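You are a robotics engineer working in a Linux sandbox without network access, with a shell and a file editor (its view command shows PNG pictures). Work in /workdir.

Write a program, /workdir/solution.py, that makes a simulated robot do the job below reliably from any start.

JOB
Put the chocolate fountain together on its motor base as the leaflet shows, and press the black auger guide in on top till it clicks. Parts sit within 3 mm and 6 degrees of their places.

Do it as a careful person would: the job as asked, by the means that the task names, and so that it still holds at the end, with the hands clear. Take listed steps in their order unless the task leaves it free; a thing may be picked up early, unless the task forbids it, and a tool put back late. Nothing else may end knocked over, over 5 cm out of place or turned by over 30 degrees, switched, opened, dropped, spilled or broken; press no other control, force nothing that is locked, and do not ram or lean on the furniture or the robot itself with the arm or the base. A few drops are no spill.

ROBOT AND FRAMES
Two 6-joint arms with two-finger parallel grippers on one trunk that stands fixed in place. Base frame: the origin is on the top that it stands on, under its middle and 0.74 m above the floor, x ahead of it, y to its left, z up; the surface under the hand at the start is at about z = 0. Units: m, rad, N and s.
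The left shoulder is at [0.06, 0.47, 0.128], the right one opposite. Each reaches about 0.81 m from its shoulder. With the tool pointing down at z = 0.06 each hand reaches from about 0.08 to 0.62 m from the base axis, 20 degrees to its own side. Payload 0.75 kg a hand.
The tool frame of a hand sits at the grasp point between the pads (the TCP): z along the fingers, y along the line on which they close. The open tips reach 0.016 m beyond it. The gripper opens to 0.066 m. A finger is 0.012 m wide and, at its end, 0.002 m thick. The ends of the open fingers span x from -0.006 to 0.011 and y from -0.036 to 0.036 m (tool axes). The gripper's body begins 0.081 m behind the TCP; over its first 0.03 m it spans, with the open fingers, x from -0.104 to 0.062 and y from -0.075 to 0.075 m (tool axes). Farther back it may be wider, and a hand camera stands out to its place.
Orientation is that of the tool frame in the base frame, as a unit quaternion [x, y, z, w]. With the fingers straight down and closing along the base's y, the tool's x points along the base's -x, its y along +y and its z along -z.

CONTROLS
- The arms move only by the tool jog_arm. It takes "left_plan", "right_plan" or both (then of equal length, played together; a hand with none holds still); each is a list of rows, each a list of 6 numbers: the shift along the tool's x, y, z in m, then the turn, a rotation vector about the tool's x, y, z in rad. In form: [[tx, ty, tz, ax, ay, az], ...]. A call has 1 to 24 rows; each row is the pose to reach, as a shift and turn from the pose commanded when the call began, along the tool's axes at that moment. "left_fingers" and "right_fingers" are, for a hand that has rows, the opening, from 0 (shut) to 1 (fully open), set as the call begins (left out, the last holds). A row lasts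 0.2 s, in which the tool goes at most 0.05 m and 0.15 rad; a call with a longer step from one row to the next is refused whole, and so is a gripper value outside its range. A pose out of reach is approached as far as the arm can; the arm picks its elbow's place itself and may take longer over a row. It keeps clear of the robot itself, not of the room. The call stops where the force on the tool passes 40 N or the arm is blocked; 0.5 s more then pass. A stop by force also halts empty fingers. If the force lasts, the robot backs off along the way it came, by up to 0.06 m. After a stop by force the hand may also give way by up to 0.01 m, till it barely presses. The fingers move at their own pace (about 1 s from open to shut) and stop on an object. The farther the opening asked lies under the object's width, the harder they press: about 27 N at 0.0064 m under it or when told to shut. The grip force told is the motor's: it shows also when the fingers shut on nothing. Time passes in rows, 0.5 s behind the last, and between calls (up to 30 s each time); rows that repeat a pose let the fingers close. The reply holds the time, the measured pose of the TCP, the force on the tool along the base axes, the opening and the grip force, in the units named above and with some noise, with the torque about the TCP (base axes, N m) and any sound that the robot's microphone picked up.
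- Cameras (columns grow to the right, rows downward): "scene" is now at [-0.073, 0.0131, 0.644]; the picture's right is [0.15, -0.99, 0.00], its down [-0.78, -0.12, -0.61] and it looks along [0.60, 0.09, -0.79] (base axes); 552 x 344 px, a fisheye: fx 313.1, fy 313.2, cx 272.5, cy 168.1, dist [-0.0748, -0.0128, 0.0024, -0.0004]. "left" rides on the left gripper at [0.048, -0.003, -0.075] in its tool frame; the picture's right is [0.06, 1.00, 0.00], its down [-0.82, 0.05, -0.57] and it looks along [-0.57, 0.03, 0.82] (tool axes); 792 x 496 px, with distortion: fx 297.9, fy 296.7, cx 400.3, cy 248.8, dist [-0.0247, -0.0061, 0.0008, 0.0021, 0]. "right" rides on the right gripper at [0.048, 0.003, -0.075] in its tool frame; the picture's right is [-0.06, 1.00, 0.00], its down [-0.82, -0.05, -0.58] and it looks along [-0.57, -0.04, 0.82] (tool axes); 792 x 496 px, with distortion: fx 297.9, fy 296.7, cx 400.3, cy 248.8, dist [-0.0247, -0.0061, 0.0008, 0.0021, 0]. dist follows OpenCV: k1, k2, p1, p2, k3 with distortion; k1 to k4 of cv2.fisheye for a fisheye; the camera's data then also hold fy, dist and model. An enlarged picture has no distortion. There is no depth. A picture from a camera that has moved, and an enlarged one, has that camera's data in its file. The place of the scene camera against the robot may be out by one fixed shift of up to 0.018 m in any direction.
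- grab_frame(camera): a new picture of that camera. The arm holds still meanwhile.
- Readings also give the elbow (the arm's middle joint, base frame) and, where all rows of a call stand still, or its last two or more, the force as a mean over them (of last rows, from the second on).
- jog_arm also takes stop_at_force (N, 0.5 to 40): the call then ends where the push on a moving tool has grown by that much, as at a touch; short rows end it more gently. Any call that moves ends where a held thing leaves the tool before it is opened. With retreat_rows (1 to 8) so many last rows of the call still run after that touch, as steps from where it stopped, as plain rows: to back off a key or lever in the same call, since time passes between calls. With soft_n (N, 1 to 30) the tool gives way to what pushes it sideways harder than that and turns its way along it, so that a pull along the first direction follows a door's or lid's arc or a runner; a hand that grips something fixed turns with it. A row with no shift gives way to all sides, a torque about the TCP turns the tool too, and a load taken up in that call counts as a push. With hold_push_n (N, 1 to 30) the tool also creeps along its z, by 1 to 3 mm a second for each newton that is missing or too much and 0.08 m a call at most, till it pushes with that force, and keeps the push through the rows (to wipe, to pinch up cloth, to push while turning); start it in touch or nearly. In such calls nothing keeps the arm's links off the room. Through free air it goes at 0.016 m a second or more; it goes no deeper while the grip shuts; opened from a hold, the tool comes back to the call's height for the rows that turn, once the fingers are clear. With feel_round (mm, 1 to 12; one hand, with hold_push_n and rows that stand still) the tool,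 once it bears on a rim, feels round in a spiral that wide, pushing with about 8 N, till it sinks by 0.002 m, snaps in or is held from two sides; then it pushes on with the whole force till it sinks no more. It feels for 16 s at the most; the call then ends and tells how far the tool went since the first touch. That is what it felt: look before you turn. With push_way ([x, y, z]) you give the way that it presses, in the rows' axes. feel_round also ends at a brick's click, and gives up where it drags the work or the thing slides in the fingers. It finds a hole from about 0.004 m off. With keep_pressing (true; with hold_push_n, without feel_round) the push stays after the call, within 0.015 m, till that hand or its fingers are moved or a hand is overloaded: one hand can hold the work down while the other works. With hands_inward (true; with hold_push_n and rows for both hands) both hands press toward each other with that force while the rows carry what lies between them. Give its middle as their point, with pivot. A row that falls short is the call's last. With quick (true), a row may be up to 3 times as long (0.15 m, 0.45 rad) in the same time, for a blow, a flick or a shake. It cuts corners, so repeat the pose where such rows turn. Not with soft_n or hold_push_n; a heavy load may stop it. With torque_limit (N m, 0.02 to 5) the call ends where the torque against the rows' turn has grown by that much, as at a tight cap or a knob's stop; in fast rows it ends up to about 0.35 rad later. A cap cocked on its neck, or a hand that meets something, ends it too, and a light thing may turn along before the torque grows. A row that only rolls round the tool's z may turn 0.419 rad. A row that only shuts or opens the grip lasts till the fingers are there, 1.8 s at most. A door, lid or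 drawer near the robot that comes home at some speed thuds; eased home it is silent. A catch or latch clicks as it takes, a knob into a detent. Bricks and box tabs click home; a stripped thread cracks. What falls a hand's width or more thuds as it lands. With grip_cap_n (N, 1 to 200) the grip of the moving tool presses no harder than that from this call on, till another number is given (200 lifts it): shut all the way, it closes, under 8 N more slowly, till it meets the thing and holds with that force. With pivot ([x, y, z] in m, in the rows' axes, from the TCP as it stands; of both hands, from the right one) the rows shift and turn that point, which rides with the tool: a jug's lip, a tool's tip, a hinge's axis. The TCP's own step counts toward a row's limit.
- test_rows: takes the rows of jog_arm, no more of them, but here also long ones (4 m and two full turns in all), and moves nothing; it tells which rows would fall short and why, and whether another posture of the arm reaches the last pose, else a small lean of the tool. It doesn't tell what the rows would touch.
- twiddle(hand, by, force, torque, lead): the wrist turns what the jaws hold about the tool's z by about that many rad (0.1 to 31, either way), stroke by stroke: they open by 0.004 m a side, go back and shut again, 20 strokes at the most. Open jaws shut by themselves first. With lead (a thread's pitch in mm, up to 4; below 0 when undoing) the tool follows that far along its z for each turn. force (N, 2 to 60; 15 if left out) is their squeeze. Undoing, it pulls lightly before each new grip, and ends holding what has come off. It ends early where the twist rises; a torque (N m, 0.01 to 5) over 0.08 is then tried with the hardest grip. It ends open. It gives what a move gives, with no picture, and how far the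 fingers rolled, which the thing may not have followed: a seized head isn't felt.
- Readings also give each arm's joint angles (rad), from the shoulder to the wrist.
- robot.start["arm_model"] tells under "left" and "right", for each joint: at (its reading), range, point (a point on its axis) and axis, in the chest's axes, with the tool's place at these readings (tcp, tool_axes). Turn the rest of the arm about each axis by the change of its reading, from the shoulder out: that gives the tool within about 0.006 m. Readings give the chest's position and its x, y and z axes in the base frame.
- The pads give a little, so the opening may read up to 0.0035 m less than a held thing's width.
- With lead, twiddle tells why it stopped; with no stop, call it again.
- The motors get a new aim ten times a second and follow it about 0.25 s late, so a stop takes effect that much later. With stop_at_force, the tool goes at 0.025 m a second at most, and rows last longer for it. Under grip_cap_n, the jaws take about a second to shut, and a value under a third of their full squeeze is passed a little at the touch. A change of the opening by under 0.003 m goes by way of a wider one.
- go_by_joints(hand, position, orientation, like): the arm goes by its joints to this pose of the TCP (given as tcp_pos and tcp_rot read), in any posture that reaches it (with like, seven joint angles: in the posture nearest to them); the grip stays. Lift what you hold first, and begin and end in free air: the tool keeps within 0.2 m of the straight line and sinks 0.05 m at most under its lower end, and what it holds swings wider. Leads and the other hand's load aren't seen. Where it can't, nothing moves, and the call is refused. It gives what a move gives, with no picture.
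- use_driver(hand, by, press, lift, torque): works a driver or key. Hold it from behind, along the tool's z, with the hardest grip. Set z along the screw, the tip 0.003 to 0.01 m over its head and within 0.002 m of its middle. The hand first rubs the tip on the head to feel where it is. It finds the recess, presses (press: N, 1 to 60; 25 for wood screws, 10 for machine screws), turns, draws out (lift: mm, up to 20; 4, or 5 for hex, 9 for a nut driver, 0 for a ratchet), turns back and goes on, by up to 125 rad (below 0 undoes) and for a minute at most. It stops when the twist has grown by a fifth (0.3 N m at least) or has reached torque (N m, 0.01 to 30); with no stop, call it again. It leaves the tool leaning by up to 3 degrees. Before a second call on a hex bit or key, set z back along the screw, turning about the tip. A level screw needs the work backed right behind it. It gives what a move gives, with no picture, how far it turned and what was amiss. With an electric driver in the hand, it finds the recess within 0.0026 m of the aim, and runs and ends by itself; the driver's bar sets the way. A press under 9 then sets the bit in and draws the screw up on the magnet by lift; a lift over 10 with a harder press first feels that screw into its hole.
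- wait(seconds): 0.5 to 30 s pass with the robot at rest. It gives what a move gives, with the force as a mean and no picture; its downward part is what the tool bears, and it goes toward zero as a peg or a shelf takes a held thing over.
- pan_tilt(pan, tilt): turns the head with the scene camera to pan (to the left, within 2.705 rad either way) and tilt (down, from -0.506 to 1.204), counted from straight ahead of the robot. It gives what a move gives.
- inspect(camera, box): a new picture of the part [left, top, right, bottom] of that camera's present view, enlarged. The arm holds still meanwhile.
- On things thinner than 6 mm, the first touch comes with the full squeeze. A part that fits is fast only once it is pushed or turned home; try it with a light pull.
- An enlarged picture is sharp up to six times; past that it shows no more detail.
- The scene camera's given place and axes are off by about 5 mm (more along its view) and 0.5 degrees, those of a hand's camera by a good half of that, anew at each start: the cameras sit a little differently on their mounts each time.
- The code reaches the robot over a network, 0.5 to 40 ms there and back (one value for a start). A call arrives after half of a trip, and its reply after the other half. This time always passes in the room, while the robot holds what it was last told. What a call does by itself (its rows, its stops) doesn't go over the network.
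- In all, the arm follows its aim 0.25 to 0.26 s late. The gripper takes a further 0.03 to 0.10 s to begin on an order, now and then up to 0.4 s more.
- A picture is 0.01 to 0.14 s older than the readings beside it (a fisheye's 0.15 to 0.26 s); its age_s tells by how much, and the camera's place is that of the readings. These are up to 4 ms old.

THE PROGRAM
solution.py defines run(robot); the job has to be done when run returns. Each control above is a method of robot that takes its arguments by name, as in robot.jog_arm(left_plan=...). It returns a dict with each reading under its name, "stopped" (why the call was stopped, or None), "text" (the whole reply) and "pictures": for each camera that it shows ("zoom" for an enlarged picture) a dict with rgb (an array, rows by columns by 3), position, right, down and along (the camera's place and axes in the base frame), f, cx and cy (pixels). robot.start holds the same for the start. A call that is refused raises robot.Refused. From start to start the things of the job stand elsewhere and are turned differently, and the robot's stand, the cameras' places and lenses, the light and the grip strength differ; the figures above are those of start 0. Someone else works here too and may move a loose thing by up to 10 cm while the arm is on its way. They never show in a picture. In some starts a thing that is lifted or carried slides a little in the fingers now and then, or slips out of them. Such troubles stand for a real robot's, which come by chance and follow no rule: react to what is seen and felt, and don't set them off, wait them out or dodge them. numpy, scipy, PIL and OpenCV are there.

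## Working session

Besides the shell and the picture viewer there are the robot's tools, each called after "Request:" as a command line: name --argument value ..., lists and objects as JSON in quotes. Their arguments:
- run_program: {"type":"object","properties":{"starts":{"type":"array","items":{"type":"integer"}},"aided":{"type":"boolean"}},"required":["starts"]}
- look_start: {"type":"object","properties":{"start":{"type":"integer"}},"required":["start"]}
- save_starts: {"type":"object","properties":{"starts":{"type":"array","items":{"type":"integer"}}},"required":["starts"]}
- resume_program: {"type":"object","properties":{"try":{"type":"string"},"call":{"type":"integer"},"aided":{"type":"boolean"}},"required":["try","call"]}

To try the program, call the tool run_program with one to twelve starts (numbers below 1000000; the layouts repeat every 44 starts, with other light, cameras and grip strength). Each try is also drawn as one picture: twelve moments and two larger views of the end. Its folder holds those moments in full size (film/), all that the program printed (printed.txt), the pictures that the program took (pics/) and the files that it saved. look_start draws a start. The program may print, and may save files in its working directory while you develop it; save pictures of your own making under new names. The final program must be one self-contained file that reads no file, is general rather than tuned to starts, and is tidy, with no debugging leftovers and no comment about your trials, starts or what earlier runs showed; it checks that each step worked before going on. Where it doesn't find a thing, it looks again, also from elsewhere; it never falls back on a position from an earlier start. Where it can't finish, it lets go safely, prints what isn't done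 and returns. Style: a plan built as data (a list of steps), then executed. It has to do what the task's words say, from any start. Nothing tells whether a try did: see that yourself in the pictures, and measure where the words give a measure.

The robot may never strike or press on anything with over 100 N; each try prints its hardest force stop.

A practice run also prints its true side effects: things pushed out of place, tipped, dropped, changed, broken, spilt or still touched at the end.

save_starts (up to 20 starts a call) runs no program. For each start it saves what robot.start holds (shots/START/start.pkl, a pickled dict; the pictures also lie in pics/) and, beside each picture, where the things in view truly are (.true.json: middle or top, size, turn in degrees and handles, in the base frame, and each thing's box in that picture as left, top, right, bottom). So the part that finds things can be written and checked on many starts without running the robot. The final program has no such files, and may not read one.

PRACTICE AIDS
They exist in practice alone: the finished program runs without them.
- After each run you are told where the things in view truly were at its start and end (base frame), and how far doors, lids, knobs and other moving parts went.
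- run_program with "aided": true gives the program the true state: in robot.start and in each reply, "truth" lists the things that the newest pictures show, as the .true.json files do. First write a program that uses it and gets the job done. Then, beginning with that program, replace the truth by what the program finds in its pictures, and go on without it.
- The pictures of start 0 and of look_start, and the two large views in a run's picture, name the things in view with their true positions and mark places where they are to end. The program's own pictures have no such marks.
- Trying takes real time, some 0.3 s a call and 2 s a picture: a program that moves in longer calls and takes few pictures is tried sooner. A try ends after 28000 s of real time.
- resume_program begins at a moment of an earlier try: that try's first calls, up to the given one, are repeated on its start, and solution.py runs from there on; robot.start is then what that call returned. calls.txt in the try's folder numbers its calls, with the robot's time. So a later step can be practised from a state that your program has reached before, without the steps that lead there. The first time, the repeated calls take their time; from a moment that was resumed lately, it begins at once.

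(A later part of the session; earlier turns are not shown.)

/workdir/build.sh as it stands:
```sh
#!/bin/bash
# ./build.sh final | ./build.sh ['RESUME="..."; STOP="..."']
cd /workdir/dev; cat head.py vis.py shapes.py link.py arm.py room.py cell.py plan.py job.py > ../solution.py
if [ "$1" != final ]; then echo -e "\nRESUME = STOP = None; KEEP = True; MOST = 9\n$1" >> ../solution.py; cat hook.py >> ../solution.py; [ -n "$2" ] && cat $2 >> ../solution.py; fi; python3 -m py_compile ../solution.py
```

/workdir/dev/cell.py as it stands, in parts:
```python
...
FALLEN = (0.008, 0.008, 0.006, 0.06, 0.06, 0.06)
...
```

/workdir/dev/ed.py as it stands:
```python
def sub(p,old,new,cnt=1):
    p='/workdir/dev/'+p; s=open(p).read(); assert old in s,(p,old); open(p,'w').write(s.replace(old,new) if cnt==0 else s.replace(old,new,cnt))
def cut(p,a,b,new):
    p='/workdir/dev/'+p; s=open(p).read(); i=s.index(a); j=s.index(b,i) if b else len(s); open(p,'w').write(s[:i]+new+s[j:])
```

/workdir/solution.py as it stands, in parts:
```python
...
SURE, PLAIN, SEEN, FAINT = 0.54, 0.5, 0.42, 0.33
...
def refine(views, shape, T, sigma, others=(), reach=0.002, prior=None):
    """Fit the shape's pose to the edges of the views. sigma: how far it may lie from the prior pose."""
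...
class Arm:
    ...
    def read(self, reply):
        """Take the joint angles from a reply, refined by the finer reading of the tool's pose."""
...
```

```bash
cd /workdir; cat dev/cell.py
```

```text
# ---------------------------------------------------------------- looking

Region = namedtuple("Region", "radius height")
# How far a fitted pose may lie from where it was sought, in shift and in turn.
STANDING = (0.004, 0.004, 0.002, 0.004, 0.004, 0.2)
FALLEN = (0.008, 0.008, 0.006, 0.06, 0.06, 0.06)
ON_TOWER = (0.003, 0.003, 0.0003, 0.004, 0.004, 1e-4)


def spun(T, shape):
    """T with each of the spins about its axis that the shape has to be tried at."""
    return [T @ pose(np.zeros(3), about(2, spin)) for spin in shape.spins]


def tilted(T, shape, angle, sides=6):
    """T itself and T tilted by this angle to so many sides, about the shape's middle."""
    middle = UP * shape.height / 2
    return [T] + [T @ pose(middle, turn(axis * angle)) @ pose(-middle) for axis in circle(sides)]


def swayed(T, camera):
    """T as it would seem to stand if the camera were turned by a few degrees to any side."""
    return [camera @ pose(np.zeros(3), turn(axis * 0.045 * ring)) @ inverse(camera) @ T
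            for ring in range(4) for axis in circle(max(6 * ring, 1))]


def fallen(shape):
    """The poses in which the shape can lie on the table or lean on something."""
    tilts = [*shape.falls, *(np.arange(0.5, 1.5, 0.17) if shape.height > 0.1 else (0.15, 0.3))]
    return [T for tilt in tilts
            for T in shape.resting(about(2, np.arange(48 if tilt < 3 else 1) * np.pi / 24) @ about(1, tilt))]


def askew(shape):
    """The attitudes in which the shape can be caught on the tower, with its middle at the origin."""
    turns = np.vstack([about(2, np.linspace(0, 2 * np.pi, max(int(48 * np.sin(tilt)), 1), endpoint=False))
                       @ about(1, tilt) for tilt in np.arange(0, 1.7 if shape.height > 0.1 else 1.1, 0.2)])
    return pose(-turns[:, :, 2] * shape.height / 2, turns)


def aligner(T, goal):
    """The motion that puts T's origin and axis on those of the goal."""
    return nudged(T, way_to(T, goal)) @ inverse(T)


def upright(T, height=0.0):
    """T stood upright at this height, keeping its spin."""
    return pose(np.r_[T[:2, 3], height], turn(turn_between(T[:3, 2], UP)) @ T[:3, :3])


class Cell:
    """The robot with its cameras, and where the parts are known to be."""

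    def __init__(self, robot):
        self.robot = robot
        self.arms = {side: Arm(robot, side) for side in ("left", "right")}
        self.lenses = dict(robot.start["pictures"])
        self.scene = camera_pose(self.lenses["scene"])
        self.fixes = {camera: np.eye(4) for camera in ("scene", "left", "right")}
        self.poses = {}
        self.tower = [BASE]
        self.first_edges = None
        self.ground, self.fence = [], np.array([[1.0, 0.0, -0.5]])

    def other(self, arm):
        return self.arms["right" if arm.side == "left" else "left"]

    def camera(self, name):
        if name == "scene":
            return self.fixes[name] @ self.scene
        arm = self.arms[name]
        return self.fixes[name] @ arm.tool @ inverse(arm.mount_error) @ arm.mount

    def settle(self):
        reply = self.robot.wait(seconds=0.5)
        for arm in self.arms.values():
            arm.read(reply)

    def picture(self, name, box):
        return self.robot.inspect(camera=name, box=[int(round(edge)) for edge in box])["pictures"]["zoom"]

    def view(self, name, picture):
        given = camera_pose(picture)
        return View(picture, self.fixes[name] @ (given if name == "scene" else self.arms[name].true_camera(given)))

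    def look(self, name, shape, T, margin):
        """An enlarged view of the shape at T with a margin around it."""
        lens = self.lenses[name]
        size = np.array(lens["rgb"].shape[1::-1])
        ring = circle(12) * (shape.radius + margin)
        points = apply(inverse(self.camera(name)) @ T, np.vstack([ring - UP * margin,
                                                                  ring + UP * (shape.height + margin)]))
        angle = np.arctan2(np.linalg.norm(points[:, :2], axis=1), points[:, 2])
        bent = angle * (1 + lens["dist"][0] * angle ** 2) if name == "scene" else np.tan(np.minimum(angle, 1.3))
        pixels = unit(points[:, :2]) * bent[:, None] * lens["f"] + (lens["cx"], lens["cy"])
        low, high = np.clip([pixels.min(0), pixels.max(0)], 0, size)
        middle, half = (low + high) / 2, np.maximum((high - low) / 2, size / 14)
        return self.view(name, self.picture(name, np.r_[np.maximum(middle - half, 0), np.minimum(middle + half, size)]))

    def overview(self, name):
        """All that a camera shows of the table, put together from enlarged pictures."""
        if name == "scene":
            boxes = [(u - 75, v - 75, u + 75, v + 75) for u in (140, 265, 390) for v in (110, 235)]
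        else:
            boxes = [(u, v, u + 416, v + 260) for u in (0, 376) for v in (0, 236)]
        return self.view(name, joined([self.picture(name, box) for box in boxes], 800 if name == "scene" else 550))

    def bodies(self, without=()):
        """All that may hide a part: the other parts and the arms."""
        return ([(Balls(arm.balls()), np.eye(4)) for arm in self.arms.values()]
                + [(SHAPES[name], T) for name, T in self.poses.items() if name not in without])

    @contextlib.contextmanager
    def supposing(self, poses):
        """Reckon for a while with parts at these poses, where they would hide something of the others."""
        self.poses.update(poses)
        try:
            yield
        finally:
            for name in poses:
                del self.poses[name]

    def calibrate_hand(self, arm):
        """Find how the hand's camera sits on its mount, from where the open fingertips show."""
        picture = self.picture(arm.side, (200, 110, 600, 360))
        view = View(picture, inverse(arm.nominal.tool(arm.q)) @ camera_pose(picture))
        fit = seek([view], Fingertips(), [np.eye(4)], (0.009,) * 3, (0.004,) * 3 + (0.002,) * 3)
        if fit.score > SEEN:
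            arm.mount_error = fit.pose
        return fit.score > SEEN

    def candidates(self, view, name, starts, step=0.003):
        """The fits of the part that show best when the starts are moved over the free table, best first."""
        shape, found = SHAPES[name], []
        shifts, others = grid(0.06, 0.06, 0, step), self.bodies([name])
        for x, y, T in itertools.product(np.arange(-0.06, 0.55, 0.12), np.arange(-0.42, 0.55, 0.12), starts):
            found += peaks([view], shape, pose([x, y, 0]) @ T, shifts, step, [], -300)
        taken = self.covers([name, "basin" * ("basin" in self.tower), STAND * (name == "auger")])
        centres, reach = taken[:, :2], taken[:, 2] + 0.6 * shape.radius
        free = [(score, T) for score, T in found
                if (np.linalg.norm(along(T, shape.height / 2)[:2] - centres, axis=1) > reach).all()]
        fits = [refine([view], shape, T, np.maximum(FALLEN if tilt_of(T) else STANDING, 0.004), others, step + 0.001)
                for _, T in sorted(free, key=lambda peak: -peak[0])[:min(8 + len(starts) // 2, 40)]]
        shown = [fit for fit in fits if fit.count > max(20, 0.4 * len(outline(view, shape, fit.pose, margin=-300)[0]))]
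        return sorted(shown, key=lambda fit: -fit.score)

    def confirm(self, name, camera, T, half, least=SEEN):
        """Look closely for a part that should rest near T, and note its pose if it is there.

        Tells whether it is, or None if that can't be seen."""
        shape, others = SHAPES[name], self.bodies([name])
        view = self.look(camera, shape, T, half + 0.005)
        if len(outline(view, shape, T, others)[0]) < 40:
            return None
        fits = []
        for end in tilted(T, shape, np.pi, int(lying(T) or np.pi in shape.falls)):
            sigma = FALLEN if 0.1 < tilt_of(T) < 3 else STANDING
            fits.append(seek([view], shape, spun(end, shape), (half, half, 0), sigma, others))
        fit = max(fits, key=lambda fit: fit.score)
        if fit.score <= least:
            return False
        self.poses[name] = upright(fit.pose, shape.span(T)[0]) if tilt_of(fit.pose) < 0.1 else fit.pose
        return True

    def find(self, name, camera, view, starts):
        """Search an overview for the part in any of these attitudes, and look closely at a find that stands out."""
        shape, fits = SHAPES[name], self.candidates(view, name, starts)
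        middles = [along(fit.pose, shape.height / 2) for fit in fits]
        rivals = [fit.score for fit, middle in zip(fits, middles)
                  if np.linalg.norm(middle - middles[0]) > 0.02 + shape.height / 2]
        if fits and fits[0].score > max(rivals, default=0) + 0.05:
            T = fits[0].pose
            self.confirm(name, camera, upright(T) if tilt_of(T) < 0.1 else T, 0.008 + 0.022 * lying(T), SURE)

    def find_astray(self, name, hand):
        """Look for a part that hangs on the tower or lies in the basin. Its height takes a second camera to tell."""
        shape, foot, others = SHAPES[name], self.poses[BASE], self.bodies([name])
        top = self.top_near([(*foot[:2, 3], 0.0)], [name]) + shape.height / 2
        region = Region(0.11 + max(shape.radius, shape.height / 2), top + shape.height / 2)
        views = [self.look(camera, region, foot, 0.0) for camera in ("scene", hand)]
        shifts, depths = grid(0.135, 0.135, 0, 0.003), np.arange(-0.06, 0.06, 0.002)
        found = [peak for height, T in itertools.product(np.arange(0.06, top, 0.05), askew(shape))
                 for peak in peaks(views[:1], shape, pose(along(foot, height)) @ T, shifts, 0.003, [], -300)]
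        placed = []
        for _, T in sorted(found, key=lambda peak: -peak[0])[:300]:
            ray = unit(along(T, shape.height / 2) - views[0].camera[:3, 3])
            placed += peaks(views, shape, T, np.outer(depths, ray), 0.004, others)[:1]
        T = best_fit(views, shape, placed, FALLEN, others, 0.005, 20).pose
        views = [self.look(camera, shape, T, 0.02) for camera in ("scene", hand)]
        T = seek(views, shape, spun(T, shape), (0.015,) * 3, FALLEN, others).pose
        scores = [refine([view], shape, T, FALLEN, others, 0.004).score for view in views]
        if min(scores) > FAINT and max(scores) > PLAIN:
            self.poses[name] = T

    def search(self, names, camera, falls):
        """Search the table with one camera for parts whose places aren't known; with falls, also fallen over."""
        view = self.overview(camera)
        if not self.poses and camera == "scene":
            self.level_scene(view)
            self.first_edges = view.field(1)
        for name in sorted(names, key=lambda name: -SHAPES[name].radius):
            if name == "auger" and name not in self.poses and STAND in self.poses:
                self.confirm(name, camera, raised(self.poses[STAND], SHAPES[STAND].height), 0.005)
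            if name not in self.poses:
                self.find(name, camera, view, [np.eye(4)])
        for name in names:
            if falls and name not in self.poses:
                if camera == "scene":
                    view.forget(self.first_edges)
                self.find(name, camera, view, fallen(SHAPES[name]))
        self.fence_in()

    def level_scene(self, view):
        """Correct the scene camera's height and tilt by the two widest parts, which stand on the table."""
        for name in ("basin", BASE):
            found = self.candidates(view, name, [pose(UP * height) for height in (-0.016, 0.0, 0.016)], 0.005)
            if found:
                close = self.look("scene", SHAPES[name], found[0].pose, 0.012)
                fit = seek([close], SHAPES[name], [found[0].pose], (0.012,) * 3, (0.02,) * 6, self.bodies([name]))
                if fit.score > SEEN:
                    self.poses[name] = fit.pose
        if self.poses:
            mean = np.mean(list(self.poses.values()), axis=0)
            table = pose(mean[:3, 3], turn(turn_between(UP, unit(mean[:3, 2]))))
            self.fixes["scene"] = upright(table) @ inverse(table)
            view.camera = self.fixes["scene"] @ view.camera
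            self.poses = {name: upright(self.fixes["scene"] @ T) for name, T in self.poses.items()}

    def turn_head(self):
        self.robot.pan_tilt(pan=0.0, tilt=1.0)
        self.scene = camera_pose(self.picture("scene", (0, 0, 200, 200)))

    def covers(self, without=()):
        """Upright cylinders (x, y, radius, top) that cover the parts."""
        return np.array([cylinder for name, T in self.poses.items() if name not in without
                         for cylinder in SHAPES[name].cover(T)]).reshape(-1, 4)

    def top_near(self, cylinders, without=()):
        """The height of the tallest part that reaches into any of the cylinders."""
        own, others = np.array(cylinders)[:, None], self.covers(without)
        near = np.linalg.norm(own[..., :2] - others[:, :2], axis=2) < own[..., 2] + others[:, 2]
        return others[near.any(0), 3].max(initial=0.0)

    def fence_in(self):
        """Widen the work area to take in all parts."""
        self.ground += [(x, y) + rim[:2] * radius for x, y, radius, _ in self.covers() for rim in circle(16)]
        if self.ground:
            self.fence = ConvexHull(self.ground).equations

    def room(self, arm, without=(), extra=()):
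        """The room for an arm's moves, leaving out the parts named and taking in the extra cylinders."""
        mast = MAST + np.r_[arm.linkage.shoulder - arm.nominal.shoulder, 0]
        cylinders = [*mast, (*self.scene[:2, 3], 0.04, 0.8), *extra, *self.covers(without)]
        for x, y, _ in (each.nominal.shoulder for each in self.arms.values()):
            cylinders += [(x, y, 0.115, 0.025), (x, y, 0.08, 0.085), (x, y, 0.05, 0.16)]
        return Room(cylinders, self.fence, self.other(arm).balls())

    def tower_body(self, host):
        """The host part with all that has been put on after it, in the host's frame."""
        names = [name for name in self.tower[self.tower.index(host):] if name != "auger" or "column" not in self.tower]
        return names, Stack([(SHAPES[name], inverse(self.poses[host]) @ self.poses[name]) for name in names])

    def follow_tower(self, host):
        """Note where the tower stands now, as the scene camera sees it."""
        (names, body), T = self.tower_body(host), self.poses[host]
        for half in (0.007, 0.11):
            view = self.look("scene", body, T, half + 0.005)
            fit = seek([view], body, [T], (half, half, 0), ON_TOWER, self.bodies(names))
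            shift = (fit.pose[:3, 3] - T[:3, 3]) * (1, 1, 0)
            if fit.score > (FAINT if half > 0.01 and np.linalg.norm(shift) < 0.004 else PLAIN):
                for name in self.tower:
                    self.poses[name] = pose(shift) @ self.poses[name]
                return
        raise Trouble("the tower doesn't show")

    def train_on_tower(self, arm, host):
        """Correct a watching hand's camera so that it sees the tower where the scene camera does."""
        self.settle()
        self.fixes[arm.side] = fix = np.eye(4)
        for foot, margin, half in ((BASE, 0.06, 0.018), (host, 0.012, 0.008)):
            (names, body), T = self.tower_body(foot), self.poses[foot]
            view = self.look(arm.side, body, T, margin)
            starts = swayed(T, self.camera(arm.side)) if half > 0.01 else [T]
            fit = seek([view], body, starts, (half,) * 3, (0.02,) * 3 + (0.06, 0.06, 1e-4), self.bodies(names))
            if fit.score < SEEN:
                raise Trouble(f"the {arm.side} hand's camera doesn't see the tower")
            self.fixes[arm.side] = fix = aligner(fit.pose, T) @ fix
        seen = inverse(fix @ arm.tool) @ T
        arm.correct(seen, T, (0.002, 0.002, 0.002, 0.004, 0.004))
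        self.fixes[arm.side] = aligner(arm.tool @ seen, T)

    def anchor(self, view, host, half=0.0):
        """Correct a view's camera so that it sees the tower where that is known to stand. Tells whether it shows."""
        (names, body), T = self.tower_body(host), self.poses[host]
        sigma = (FREE[:5] if half else (0.002,) * 3 + (0.01, 0.01)) + (1e-4,)
        if half:
            fit = seek([view], body, [T], (half,) * 3, sigma, self.bodies(names))
        else:
            fit = refine([view], body, T, sigma, self.bodies(names), 0.003)
        shows = fit.score > SEEN and fit.count > 50
        view.anchor, view.doubt = T[:3, 3], fit.spread if shows else np.diag(np.square(sigma))
        if shows:
            view.camera = aligner(fit.pose, T) @ view.camera
        return shows
```

```bash
cd /workdir; cat dev/head.py; grep -n "FAINT\|FEWEST" dev/vis.py dev/job.py dev/plan.py; sed -n '/^def best_fit/,/^def /p;/^def seek/,/^def /p;/^def refine/,/^def /p' dev/vis.py
```

```text
"""Puts the chocolate fountain together on its motor base and clicks the auger guide in.

PLAN lists the steps in the leaflet's order. Each part is found by fitting its outline to the edges in the cameras'
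pictures, gripped under the eye of the hand's camera, lined up over the tower with all three cameras and lowered with a
light push. With the hands clear it is then checked in its seat. A step that goes wrong is begun anew, with empty hands
and a new look at the table.
"""

import contextlib
import itertools
import re
from collections import namedtuple

import cv2
import numpy as np
from scipy.spatial import ConvexHull
from scipy.spatial.transform import Rotation

# ---------------------------------------------------------------- the plan

BASE = "motor base"
STAND = "auger stand"

# host, seat: the part from which this one's place is reckoned, and its height above that.
# entry: how far above its seat it is lined up before it goes on.
# grip, top: the height at which it is held, and that at which this hold ends.
# lean, most_lean: how far the hand should and may lean with it.
# stepped: whether it has a shoulder just below its hold, which the corners of leaning fingers have to stay above.
# click: whether it is pressed in till it clicks. pinch: whether it is held by its rim instead, to be turned over.
Step = namedtuple("Step", "part host seat entry grip top lean most_lean stepped click pinch", defaults=[False] * 3)
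PLAN = [
    Step("basin", BASE, 0.0620, 0.034, 0.0120, 0.0176, 0.2, 0.45),
    Step("auger", BASE, 0.0740, 0.022, 0.1345, 0.1440, 0.7, 1.15, stepped=True),
    Step("column", "basin", 0.0042, 0.134, 0.1220, 0.1335, 0.3, 1.15),
    Step("large tier", "column", 0.0409, 0.056, 0.0275, 0.0330, 0.2, 0.85),
    Step("medium tier", "column", 0.0669, 0.053, 0.0275, 0.0330, 0.2, 0.85),
    Step("small tier", "column", 0.0929, 0.042, 0.0275, 0.0330, 0.2, 0.85),
    Step("crown", "column", 0.1340, 0.018, 0.0155, 0.0210, 0.2, 0.85),
    Step("auger guide", "column", 0.1404, 0.014, 0.0220, 0.0320, 0.1, 0.60, click=True),
]


dev/vis.py:260:FEWEST = 30
dev/vis.py:372:    return np.concatenate(scores) / max(len(points), FEWEST)
dev/vis.py:377:SURE, PLAIN, SEEN, FAINT = 0.54, 0.5, 0.42, 0.33
dev/vis.py:415:    return Fit(T, score / max(count, FEWEST), np.linalg.inv(normal), count)
dev/vis.py:457:        if fit.score > FAINT and fit.count >= 50:
dev/job.py:145:        if fit.score < (SEEN if half > 0.01 else FAINT):
dev/job.py:219:        if fit.score < FAINT:
dev/job.py:260:        if fit.score < FAINT:
dev/job.py:369:        if fit.score < FAINT or not self.seated(step):
def refine(views, shape, T, sigma, others=(), reach=0.002, prior=None):
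    """Fit the shape's pose to the edges of the views. sigma: how far it may lie from the prior pose."""
    prior = T if prior is None else prior
    stiffness = np.diag(1 / np.asarray(sigma, float) ** 2)
    normal, score, count = stiffness, 0.0, 0
    for width in (1.0, 0.45, 0.2):
        sets = []
        for view in views:
            points, normals = outline(view, shape, T, others)
            if len(points) < 6:
                continue
            pixels = view.project(points)
            arms = points - T[:3, 3]
            ways = [np.broadcast_to(e, arms.shape) for e in np.eye(3)] + [np.cross(e, arms) for e in np.eye(3)]
            slopes = np.array([((view.project(points + 1e-5 * w) - pixels) * normals).sum(1) for w in ways]).T * 1e5
            span = max(width * reach / view.pixel_size(points.mean(0)), 2.0)
            sets.append((slopes, span, *view.crossings(pixels, normals, 1.3 * span)))
        if not sets:
            return Fit(T, 0.0, np.linalg.inv(stiffness), 0)
        off, step = difference(T, prior), np.zeros(6)
        for tight in (0.55, 0.55, 0.45, 0.45, 0.35, 0.35):
            normal, pull, score, count = stiffness.copy(), stiffness @ off, 0.0, 0
            for slopes, span, offsets, strengths in sets:
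                scale = max(tight * span, 0.8)
                miss = offsets - (slopes @ step)[:, None]
                belief = strengths * np.exp(-0.5 * (miss / scale) ** 2)
                total = belief.sum(1) + 1e-9
                weight = total / (total + 0.3) / (3 * scale) ** 2
                normal += slopes.T @ (slopes * weight[:, None])
                pull += slopes.T @ (weight * (belief * offsets).sum(1) / total)
                score += (strengths * np.exp(-0.5 * (miss / 1.2) ** 2)).max(1).sum()
                count += len(slopes)
            step = np.linalg.solve(normal, pull)
        T = nudged(T, step)
    return Fit(T, score / max(count, FEWEST), np.linalg.inv(normal), count)


def peaks(views, shape, T, shifts, step, others, margin=3):
def best_fit(views, shape, candidates, sigma, others, reach, count):
    """Refine the most promising (score, pose) candidates and keep the best of them."""
    starts = [T for _, T in sorted(candidates, key=lambda candidate: -candidate[0])[:count]]
    fits = [refine(views, shape, T, sigma, others, reach) for T in starts]
    best = int(np.argmax([fit.score for fit in fits]))
    return refine(views, shape, fits[best].pose, sigma, others, 0.001, starts[best])


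def seek(views, shape, starts, half, sigma, others=()):
def seek(views, shape, starts, half, sigma, others=()):
    """The best fit of the shape within a box of these half sizes around any of the starting poses."""
    step = max(max(half) / 9, 0.0007)
    shifts = grid(*half, step)
    candidates = [peak for T in starts for peak in peaks(views, shape, T, shifts, step, others)]
    return best_fit(views, shape, candidates, sigma, others, step + 0.001, 2 + len(starts) // 3)


def blend(views, shape, T, prior, sigma, others):
```

```bash
cd /workdir; cat dev/job.py
```

```text
# ---------------------------------------------------------------- the job

TABLE_MIDDLE = (0.27, 0.0, 0.05)
PUSH = 7
# Where a hand is raised to look, so far ahead of its shoulder and inward: in a search, and in each try at a step.
SEARCH_POSTS = [(0.25, 0.0), (0.33, 0.18), (0.1, 0.24)]
WATCH_POSTS = [(ahead, 0.0) for ahead in (0.25, 0.25, 0.19, 0.25, 0.31, 0.25, 0.19)]


class Job:
    """Carries out the steps. While a part is in a hand, move is the move under way, with the grip as last seen."""

    def __init__(self, robot):
        self.robot = robot
        self.cell = Cell(robot)
        self.planner = Planner(self.cell)
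        self.move = self.origin = None
        self.post = WATCH_POSTS[0]

    @property
    def clicked(self):
        return any(arm.clicked for arm in self.cell.arms.values())

    # -- moving about

    def travel(self, arm, goal):
        cell, move = self.cell, self.move
        unknown = [] if "column" in cell.poses and "auger" in cell.poses else [(0.25, 0.0, 0.45, 0.16)]
        room = cell.room(arm, [move.step.part] if move else [], unknown)
        load = (move.grip, SHAPES[move.step.part]) if move and move.arm is arm else None
        path = room.route(arm.linkage, arm.joints, goal, arm.gap, load)
        if path is None:
            raise Trouble(f"there is no clear way for the {arm.side} arm")
        cell.fixes[arm.side] = np.eye(4)
        arm.go(path)

    def stand_by(self, arm, point=None, post=None):
        """Raise the hand to a post, to look at a point or else the tower."""
        ahead, inward = post or self.post
        if point is None:
            point = along(self.cell.poses[BASE], 0.16) if BASE in self.cell.poses else TABLE_MIDDLE
        wrist = arm.linkage.shoulder + (ahead, -np.sign(arm.linkage.shoulder[1]) * inward, 0.32)
        way = point - wrist
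        lean = np.clip(np.arctan2(np.hypot(*way[:2]) - 0.03, -way[2] - 0.135) - 0.55, 0.2, 0.85)
        R = tool_axes(np.arctan2(way[1], way[0]), lean)
        goal = arm.linkage.solve(pose(wrist + R[:, 2] * arm.linkage.hand, R))
        if abs(goal - arm.joints).max() > 0.12:
            self.travel(arm, np.clip(goal, *arm.linkage.limits))
        if arm.gap < OPEN_GAP - 0.003:
            arm.set_gap(OPEN_GAP)

    def withdraw(self):
        for arm in sorted(self.cell.arms.values(), key=lambda arm: arm.tool[2, 3]):
            self.stand_by(arm)

    def rise(self, arm):
        """Lift the empty hand clear of what stands around it."""
        tips = arm.tool @ pose(PADS)
        lift = max(self.cell.top_near([(*tips[:2, 3], 0.05)]), 0.02) + 0.045 - tips[2, 3]
        if lift > 0:
            way = self.planner.way_down(tips[:3, 3], 0.02, 0.03, lift)
            arm.go(arm.path_through(pose(PADS), [pose(shift) @ tips for shift in way[::-1]]), 0.35)

    # -- finding parts

    def search(self, names, falls):
        """Search for parts with the scene camera, then with each hand's camera from one post after another."""
        cell = self.cell
        for post, side in [(None, "scene"), *itertools.product(SEARCH_POSTS, cell.arms)]:
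            if all(name in cell.poses for name in names):
                return
            if post is None:
                cell.search(names, side, falls)
                continue
            with contextlib.suppress(Trouble):
                self.stand_by(cell.arms[side], TABLE_MIDDLE, post)
                if BASE in cell.poses:
                    cell.train_on_tower(cell.arms[side], BASE)
                cell.search(names, side, falls)
            self.stand_by(cell.arms[side])

    def see_on_tower(self, step, watcher, starts):
        """The best fit of the part near any of these poses on the tower, with the hands clear."""
        cell, shape, goal = self.cell, SHAPES[step.part], self.planner.goal(step)
        cell.settle()
        rise = max(T[2, 3] for T in starts) - goal[2, 3]
        region = Region(max(shape.radius, 0.035), shape.height + rise + 0.04)
        views = [cell.look(camera, region, raised(goal, -0.03), 0.01) for camera in ("scene", watcher.side)]
        for view in views:
            cell.anchor(view, step.host)
        others = cell.bodies([step.part])
        fit = seek(views, shape, starts, (0.007,) * 3, FREE, others)
        return fit._replace(pose=blend(views, shape, fit.pose, fit.pose, FREE, others).pose)

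    def find_on_tower(self, step, in_line):
        """Look for the part at the tower with one hand after the other; with in_line, first right above its seat."""
        cell, name, shape, goal = self.cell, step.part, SHAPES[step.part], self.planner.goal(step)
        tilts = [(0.12, 6)] + [(0.3, 10), (0.5, 16)] * int(shape.height < 0.1)
        starts = [start for height, tilt in itertools.product(np.arange(0, step.entry + 0.006, 0.012), tilts)
                  for T in spun(raised(goal, height), shape) for start in tilted(T, shape, *tilt)]
        for arm in sorted(cell.arms.values(), key=lambda arm: np.linalg.norm(arm.tool[:2, 3] - goal[:2, 3])):
            with contextlib.suppress(Trouble):
                with cell.supposing({name: goal}):
                    cell.train_on_tower(arm, step.host)
                    fit = in_line and self.see_on_tower(step, arm, starts)
                if fit and fit.score > SEEN:
                    cell.poses[name] = fit.pose
                else:
                    cell.find_astray(name, arm.side)
            if name in cell.poses:
                return

    def locate(self, step):
        """Find the step's part anew, and all other loose parts that are no longer where they were."""
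        cell, name, goal = self.cell, step.part, self.planner.goal(step)
        last = cell.poses.pop(name, None)
        on_table = last is not None and SHAPES[name].span(last)[0] < 0.02
        with cell.supposing({} if on_table else {name: goal}):
            cell.follow_tower(step.host)
        before = dict(cell.poses)
        loose = [other for other in SHAPES if other not in cell.tower]
        for other in set(loose) & set(before):
            if cell.confirm(other, "scene", before[other], 0.008) is False:
                del cell.poses[other]
        if on_table:
            cell.confirm(name, "scene", last, 0.012)
        else:
            self.find_on_tower(step, last is None or np.linalg.norm(last[:2, 3] - goal[:2, 3]) < 0.06)
        self.search(loose, falls=True)
        cell.poses = {**before, **cell.poses}
        if name not in cell.poses:
            raise Trouble(f"the {name} isn't to be seen")

    # -- taking a part

    def look_before_grip(self, arm, step, half):
        """See the part from the hand that is to take it, which learns its errors from that. Gives the hold's frame."""
        cell, name, shape, T = self.cell, step.part, SHAPES[step.part], self.cell.poses[step.part]
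        cell.settle()
        view = cell.look(arm.side, shape, T, half + 0.005)
        starts = tilted(T, shape, 0.05) if half > 0.01 else [T]
        fit = seek([view], shape, starts, (half,) * 3, FREE, cell.bodies([name]))
        if fit.score < (SEEN if half > 0.01 else FAINT):
            raise Trouble(f"the {name} isn't where it was")
        local, on_table = inverse(arm.tool) @ fit.pose, tilt_of(T) < 0.1 and T[2, 3] < 0.02
        arm.correct(local, T, (0.005, 0.005, 0.0007, 0.004, 0.004) if on_table else (0.006, 0.006, 0.005, 0.05, 0.05))
        cell.poses[name] = arm.tool @ local
        return cell.poses[name] @ pose(UP * step.grip)

    def approach(self, move):
        """Bring the open fingers round the part."""
        arm, step, pads = move.arm, move.step, move.grip @ pose(UP * move.step.grip)
        self.travel(arm, move.start)
        arm.gauge()
        hold = self.look_before_grip(arm, step, 0.028)
        if opening(step) < OPEN_GAP:
            arm.set_gap(opening(step))
        if move.way[1:]:
            arm.go(arm.path_through(pads, [pose(shift) @ hold for shift in move.way[1:]]), 0.35)
        up = hold[:3, 2] if 0.1 < tilt_of(hold) and standing(hold) else UP
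        aside = unit(np.cross(up, np.cross(up, arm.tool[:3, 0]))) * 0.022 * (step.part == "basin")
        arm.bring(pads, pose(aside + up * self.planner.hover(step, self.cell.poses[step.part])) @ hold, 0.004)
        hold = self.look_before_grip(arm, step, 0.008)
        arm.go(arm.path_through(pads, [pose(aside + up * 0.002) @ hold, hold]), 0.25)
        for attempt in range(4):
            hold = self.look_before_grip(arm, step, 0.007)
            miss = way_to(arm.tool @ pads, hold)[:3]
            if np.linalg.norm(miss[:2]) < 0.0025 and -0.0015 < miss[2] < (0.001 if step.stepped else 0.0025):
                return
            if attempt < 3:
                arm.land(pads, hold)
        if np.linalg.norm(miss) > 0.004:
            raise Trouble(f"the fingers don't get round the {step.part}")

    def pick(self, move):
        """Take the part and lift it clear."""
        arm, step = move.arm, move.step
        self.planner.setbacks.append((move, self.cell.poses[step.part]))
        self.approach(move)
        origin = self.cell.poses[step.part]
        grip = inverse(arm.tool) @ origin
        arm.shut(step.pinch)
        if not arm.holds:
            raise Trouble(f"the fingers missed the {step.part}")
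        self.planner.setbacks.pop()
        self.move, self.origin = move._replace(grip=grip), origin
        arm.go(arm.path_through(grip, [pose(shift) @ origin for shift in move.way[::-1]]), 0.35)
        self.check_grip()
        if apply(inverse(self.move.grip), PADS)[2] > step.top + 0.001:
            raise Trouble(f"the {step.part} has slid too far in the fingers")

    def note_grip(self, T):
        """The held part has been seen at T."""
        self.cell.poses[self.move.step.part] = T
        self.move = self.move._replace(grip=inverse(self.move.arm.tool) @ T)

    def held_pose(self):
        """Where the held part should be, once the arm is at rest."""
        self.cell.settle()
        self.note_grip(self.move.arm.tool @ self.move.grip)
        if not self.move.arm.holds:
            raise Trouble(f"the {self.move.step.part} has slipped out")
        return self.cell.poses[self.move.step.part]

    def check_grip(self):
        """See from the hand's own camera how the part sits in the fingers."""
        T, cell, arm, step = self.held_pose(), self.cell, self.move.arm, self.move.step
        shape, others = SHAPES[step.part], cell.bodies([step.part])
        fit = seek([cell.look(arm.side, shape, T, 0.015)], shape, tilted(T, shape, 0.05), (0.008,) * 3, FREE, others)
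        if fit.score < PLAIN:
            turns = about(0 if step.pinch else 1, np.linspace(-1.6, 1.6, 41))
            swings = pose(np.tile(PADS, (len(turns), 1)), turns) @ pose(-PADS)
            view = cell.look(arm.side, shape, T, 0.02 + step.grip)
            swung = seek([view], shape, list(arm.tool @ swings @ self.move.grip), (0.012,) * 3, FREE, others)
            if swung.score > max(fit.score + 0.1, SEEN):
                fit = swung
        if fit.score < FAINT:
            raise Trouble(f"the {step.part} doesn't show in the hand")
        self.note_grip(fit.pose)

    def redirect(self, places):
        """Plan the rest of the move anew, to one of these places."""
        take = self.move._replace(start=self.move.arm.joints)
        move = self.planner.best_clear([move for place in places for move in self.planner.endings([take], place)])
        if move is None:
            raise Trouble(f"the {take.step.part} can't be brought to its place as it is held")
        self.move = move._replace(start=self.move.start)

    def carry(self):
        """Bring the held part above the move's place and in line with it, also if it swings in the fingers."""
        arm, axis = self.move.arm, self.move.place[:3, 2]
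        for _ in range(3):
            if self.move.step.pinch or (arm.linkage.tool(self.move.end) @ self.move.grip)[:3, 2] @ axis < 0.97:
                self.redirect([self.move.place])
            self.travel(arm, self.move.end)
            arm.gauge()
            self.check_grip()
            if (arm.tool @ self.move.grip)[:3, 2] @ axis > 0.96:
                return
        raise Trouble(f"the {self.move.step.part} keeps swinging in the fingers")

    # -- putting a part on

    def sight(self, half):
        """See the held part against the tower with all three cameras. Gives the step from its seat to it."""
        T, cell, arm, step = self.held_pose(), self.cell, self.move.arm, self.move.step
        shape, goal = SHAPES[step.part], self.planner.goal(step)
        below = np.clip(T[2, 3] - goal[2, 3], 0, 0.06) + 0.03
        region = Region(max(shape.radius, 0.035), shape.height + below)
        views = [cell.look(camera, region, raised(T, -below), half + 0.005)
                 for camera in ("scene", cell.other(arm).side, arm.side)]
        shown = [cell.anchor(view, step.host, span) for view, span in zip(views, (0, 0, half))]
        if not any(shown):
            raise Trouble("the tower isn't where it was")
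        views, others = views if shown[2] else views[:2], cell.bodies([step.part])
        rough = seek(views, shape, tilted(T, shape, 0.04) if half > 0.01 else [T], (half,) * 3, FREE, others)
        fit = blend(views, shape, rough.pose, T, (half,) * 3 + (0.1, 0.1, 0.4), others)
        if fit.score < FAINT:
            self.check_grip()
        else:
            noise = np.sqrt(np.diag(fit.spread))[:5] + (0.0005, 0.0005, 0.0005, 0.005, 0.005)
            arm.correct(self.move.grip, fit.pose, noise)
            self.note_grip(fit.pose)
        return way_to(goal, cell.poses[step.part])

    def line_up(self, height):
        """Bring the held part right above its seat, at this height."""
        for _ in range(3):
            self.move.arm.bring(self.move.grip, self.planner.goal(self.move.step, height), 0.001)
            off = self.sight(0.005)
            if np.linalg.norm(off[:2]) < 0.0012 and abs(off[2] - height) < 0.003 and np.linalg.norm(off[3:]) < 0.02:
                return

    def seat(self):
        """Lower the part onto its seat with a light push. Where it catches, line it up anew and feel round."""
        arm, step, goal = self.move.arm, self.move.step, self.planner.goal(self.move.step)
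        self.sight(0.018)
        arm.bring(self.move.grip, raised(goal, self.planner.clear_height(step.part, goal) - 0.012), 0.003)
        height, caught = step.entry, 0
        while caught < 6:
            self.line_up(height)
            arm.press(PUSH - 3 * (step.click and not caught), 3.6, **(dict(feel_round=3) if caught % 2 else {}))
            reached = self.sight(0.007)[2]
            if reached < 0.003 + 0.002 * step.click:
                return
            caught += height - reached < 0.04
            height = min(reached + 0.005, step.entry)
        raise Trouble(f"the {step.part} doesn't go on")

    def let_go(self):
        arm, step = self.move.arm, self.move.step
        self.move = None
        if step.pinch:
            arm.shed()
        else:
            arm.set_gap(min(opening(step), arm.gap + 0.02))
        self.rise(arm)

    def set_down(self, place):
        """Lower the held part onto a place on the table and let go."""
        arm, name = self.move.arm, self.move.step.part
        way = self.planner.way_down(place[:3, 3], SHAPES[name].radius, 0.035, 0.06)
        for shift in way[1:] + [UP * 0.02]:
            arm.bring(self.move.grip, pose(shift) @ place, 0.002)
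        arm.press(3, 2.6)
        T = arm.tool @ self.move.grip
        rights = tilt_of(place) < max(SHAPES[name].rights, default=0.0) + 0.1
        self.cell.poses[name] = upright(T, place[2, 3] * (tilt_of(place) < 0.1)) if rights else T
        self.let_go()

    def seated(self, step):
        """Whether the part was last seen in its place, having clicked if it is to."""
        miss = way_to(self.cell.poses[step.part], self.planner.goal(step))
        in_place = np.linalg.norm(miss[:3]) < 0.0028 and np.linalg.norm(miss[3:]) < 0.08
        return in_place and (self.clicked or not step.click)

    # -- the steps

    def prepare(self, _attempt):
        """Draw the arms back and find the parts."""
        cell = self.cell
        for arm in cell.arms.values():
            arm.aim_at(arm.q - (0, 0.015, 0.01, 0, 0, 0))
            self.stand_by(arm, TABLE_MIDDLE)
        cell.turn_head()
        for arm in cell.arms.values():
            cell.calibrate_hand(arm)
        self.search(list(SHAPES), falls=False)
        if BASE not in cell.poses:
            raise Trouble(f"the {BASE} isn't to be seen")

    def fetch(self, step):
        """Get the part into a hand that can put it on, with the other hand's camera trained on the tower."""
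        for _ in range(4):
            move = self.planner.direct(step)
            if move:
                self.cell.train_on_tower(self.cell.other(move.arm), step.host)
                self.pick(move)
                return
            move = self.planner.detour(step)
            if move is None:
                break
            self.pick(move)
            self.carry()
            self.set_down(self.move.place)
            self.withdraw()
            self.locate(step)
        raise Trouble(f"the {step.part} is out of reach")

    def fit_part(self, step):
        """Put the part on, and see that it sits in its place with the hands clear."""
        cell = self.cell
        self.withdraw()
        cell.follow_tower(step.host)
        self.fetch(step)
        arm = self.move.arm
        self.carry()
        self.seat()
        if step.click:
            arm.press_to_click(np.arange(10, 37, 3))
            if not self.clicked:
                raise Trouble(f"the {step.part} doesn't click")
        self.let_go()
        self.withdraw()
        fit = self.see_on_tower(step, cell.other(arm), [cell.poses[step.part]])
        cell.poses[step.part] = fit.pose
        if fit.score < FAINT or not self.seated(step):
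            raise Trouble(f"the {step.part} doesn't sit in its place")

    def put_back(self):
        """Take the held part back to where it was, or else to a free place on the table."""
        T, arm, step = self.held_pose(), self.move.arm, self.move.step
        if step.click and self.clicked:
            self.let_go()
            return
        lift = self.planner.clear_height(step.part, T, 0.0)
        arm.go(arm.path_through(self.move.grip, [raised(T, lift)]), 0.35)
        back = SHAPES[step.part].span(self.origin)[0] < 0.02
        if not back:
            self.redirect(self.planner.free_places(step)[:30])
        self.travel(arm, self.move.start if back else self.move.end)
        self.set_down(self.origin if back else self.move.place)

    def clear_hands(self):
        """Empty both hands and draw them back."""
        self.cell.settle()
        if self.move and not self.move.arm.holds:
            self.move = None
        for arm in self.cell.arms.values():
            if not (self.move and self.move.arm is arm):
                if arm.gap < OPEN_GAP - 0.003:
                    arm.set_gap(arm.gap + 0.02)
                self.rise(arm)
                self.stand_by(arm)
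        if self.move:
            self.put_back()
        self.withdraw()

    def put_on(self, step, attempt):
        """One try at a step. Each further try begins with empty hands and a new look at everything."""
        cell = self.cell
        if not attempt:
            for arm in cell.arms.values():
                arm.clicked = False
        if attempt or step.part not in cell.poses:
            self.clear_hands()
            self.locate(step)
        if not self.seated(step):
            if step.click and self.clicked:
                raise Trouble(f"the {step.part} has clicked, but doesn't show in its place")
            self.fit_part(step)
        cell.poses[step.part] = aligner(cell.poses[step.part], self.planner.goal(step)) @ cell.poses[step.part]
        cell.tower.append(step.part)

    def give_up(self, attempt):
        """Leave off with empty hands. A part that can't be taken back is lowered onto what is below it."""
        if attempt > 1 and self.move and self.move.arm.holds:
            for _ in range(4):
                self.move.arm.press(3, 4.6)
            self.let_go()
        self.clear_hands()

    def persist(self, action, *arguments):
        """Try an action till it goes through. Tells whether it did."""
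        for attempt, post in enumerate(WATCH_POSTS):
            self.post = post
            try:
                action(*arguments, attempt)
                return True
            except (Trouble, ValueError, self.robot.Refused) as trouble:
                print(f"Trouble: {trouble}.")
        return False


def run(robot):
    job, steps = Job(robot), list(PLAN)
    if job.persist(job.prepare):
        while steps and job.persist(job.put_on, steps[0]):
            steps.pop(0)
    if steps:
        job.persist(job.give_up)
        print(f"Not done: {', '.join(step.part for step in steps)}.")
    else:
        print("Done: all parts sit in their places, and the auger guide has clicked.")
```

```bash
cd /workdir/dev; python3 - <<'E'
exec(open('ed.py').read())
sub('cell.py', """        scores = [refine([view], shape, T, FALLEN, others, 0.004).score for view in views]
        if min(scores) > FAINT and max(scores) > PLAIN:
""", """        fits = [refine([view], shape, T, FALLEN, others, 0.004) for view in views]
        if all(fit.score > FAINT and fit.count > 50 for fit in fits) and any(fit.score > PLAIN for fit in fits):
""")
E
cd /workdir; ./build.sh final; awk 'length>120' solution.py; wc -l solution.py; python3 -m pyflakes solution.py 2>/dev/null; grep -n "open(\|pickle\|truth\|RESUME\|DROPS\|imwrite" solution.py; mkdir -p dev/old12; cp dev/{head,vis,shapes,link,arm,room,cell,plan,job}.py solution.py dev/old12/
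```

```text
1927 solution.py
```

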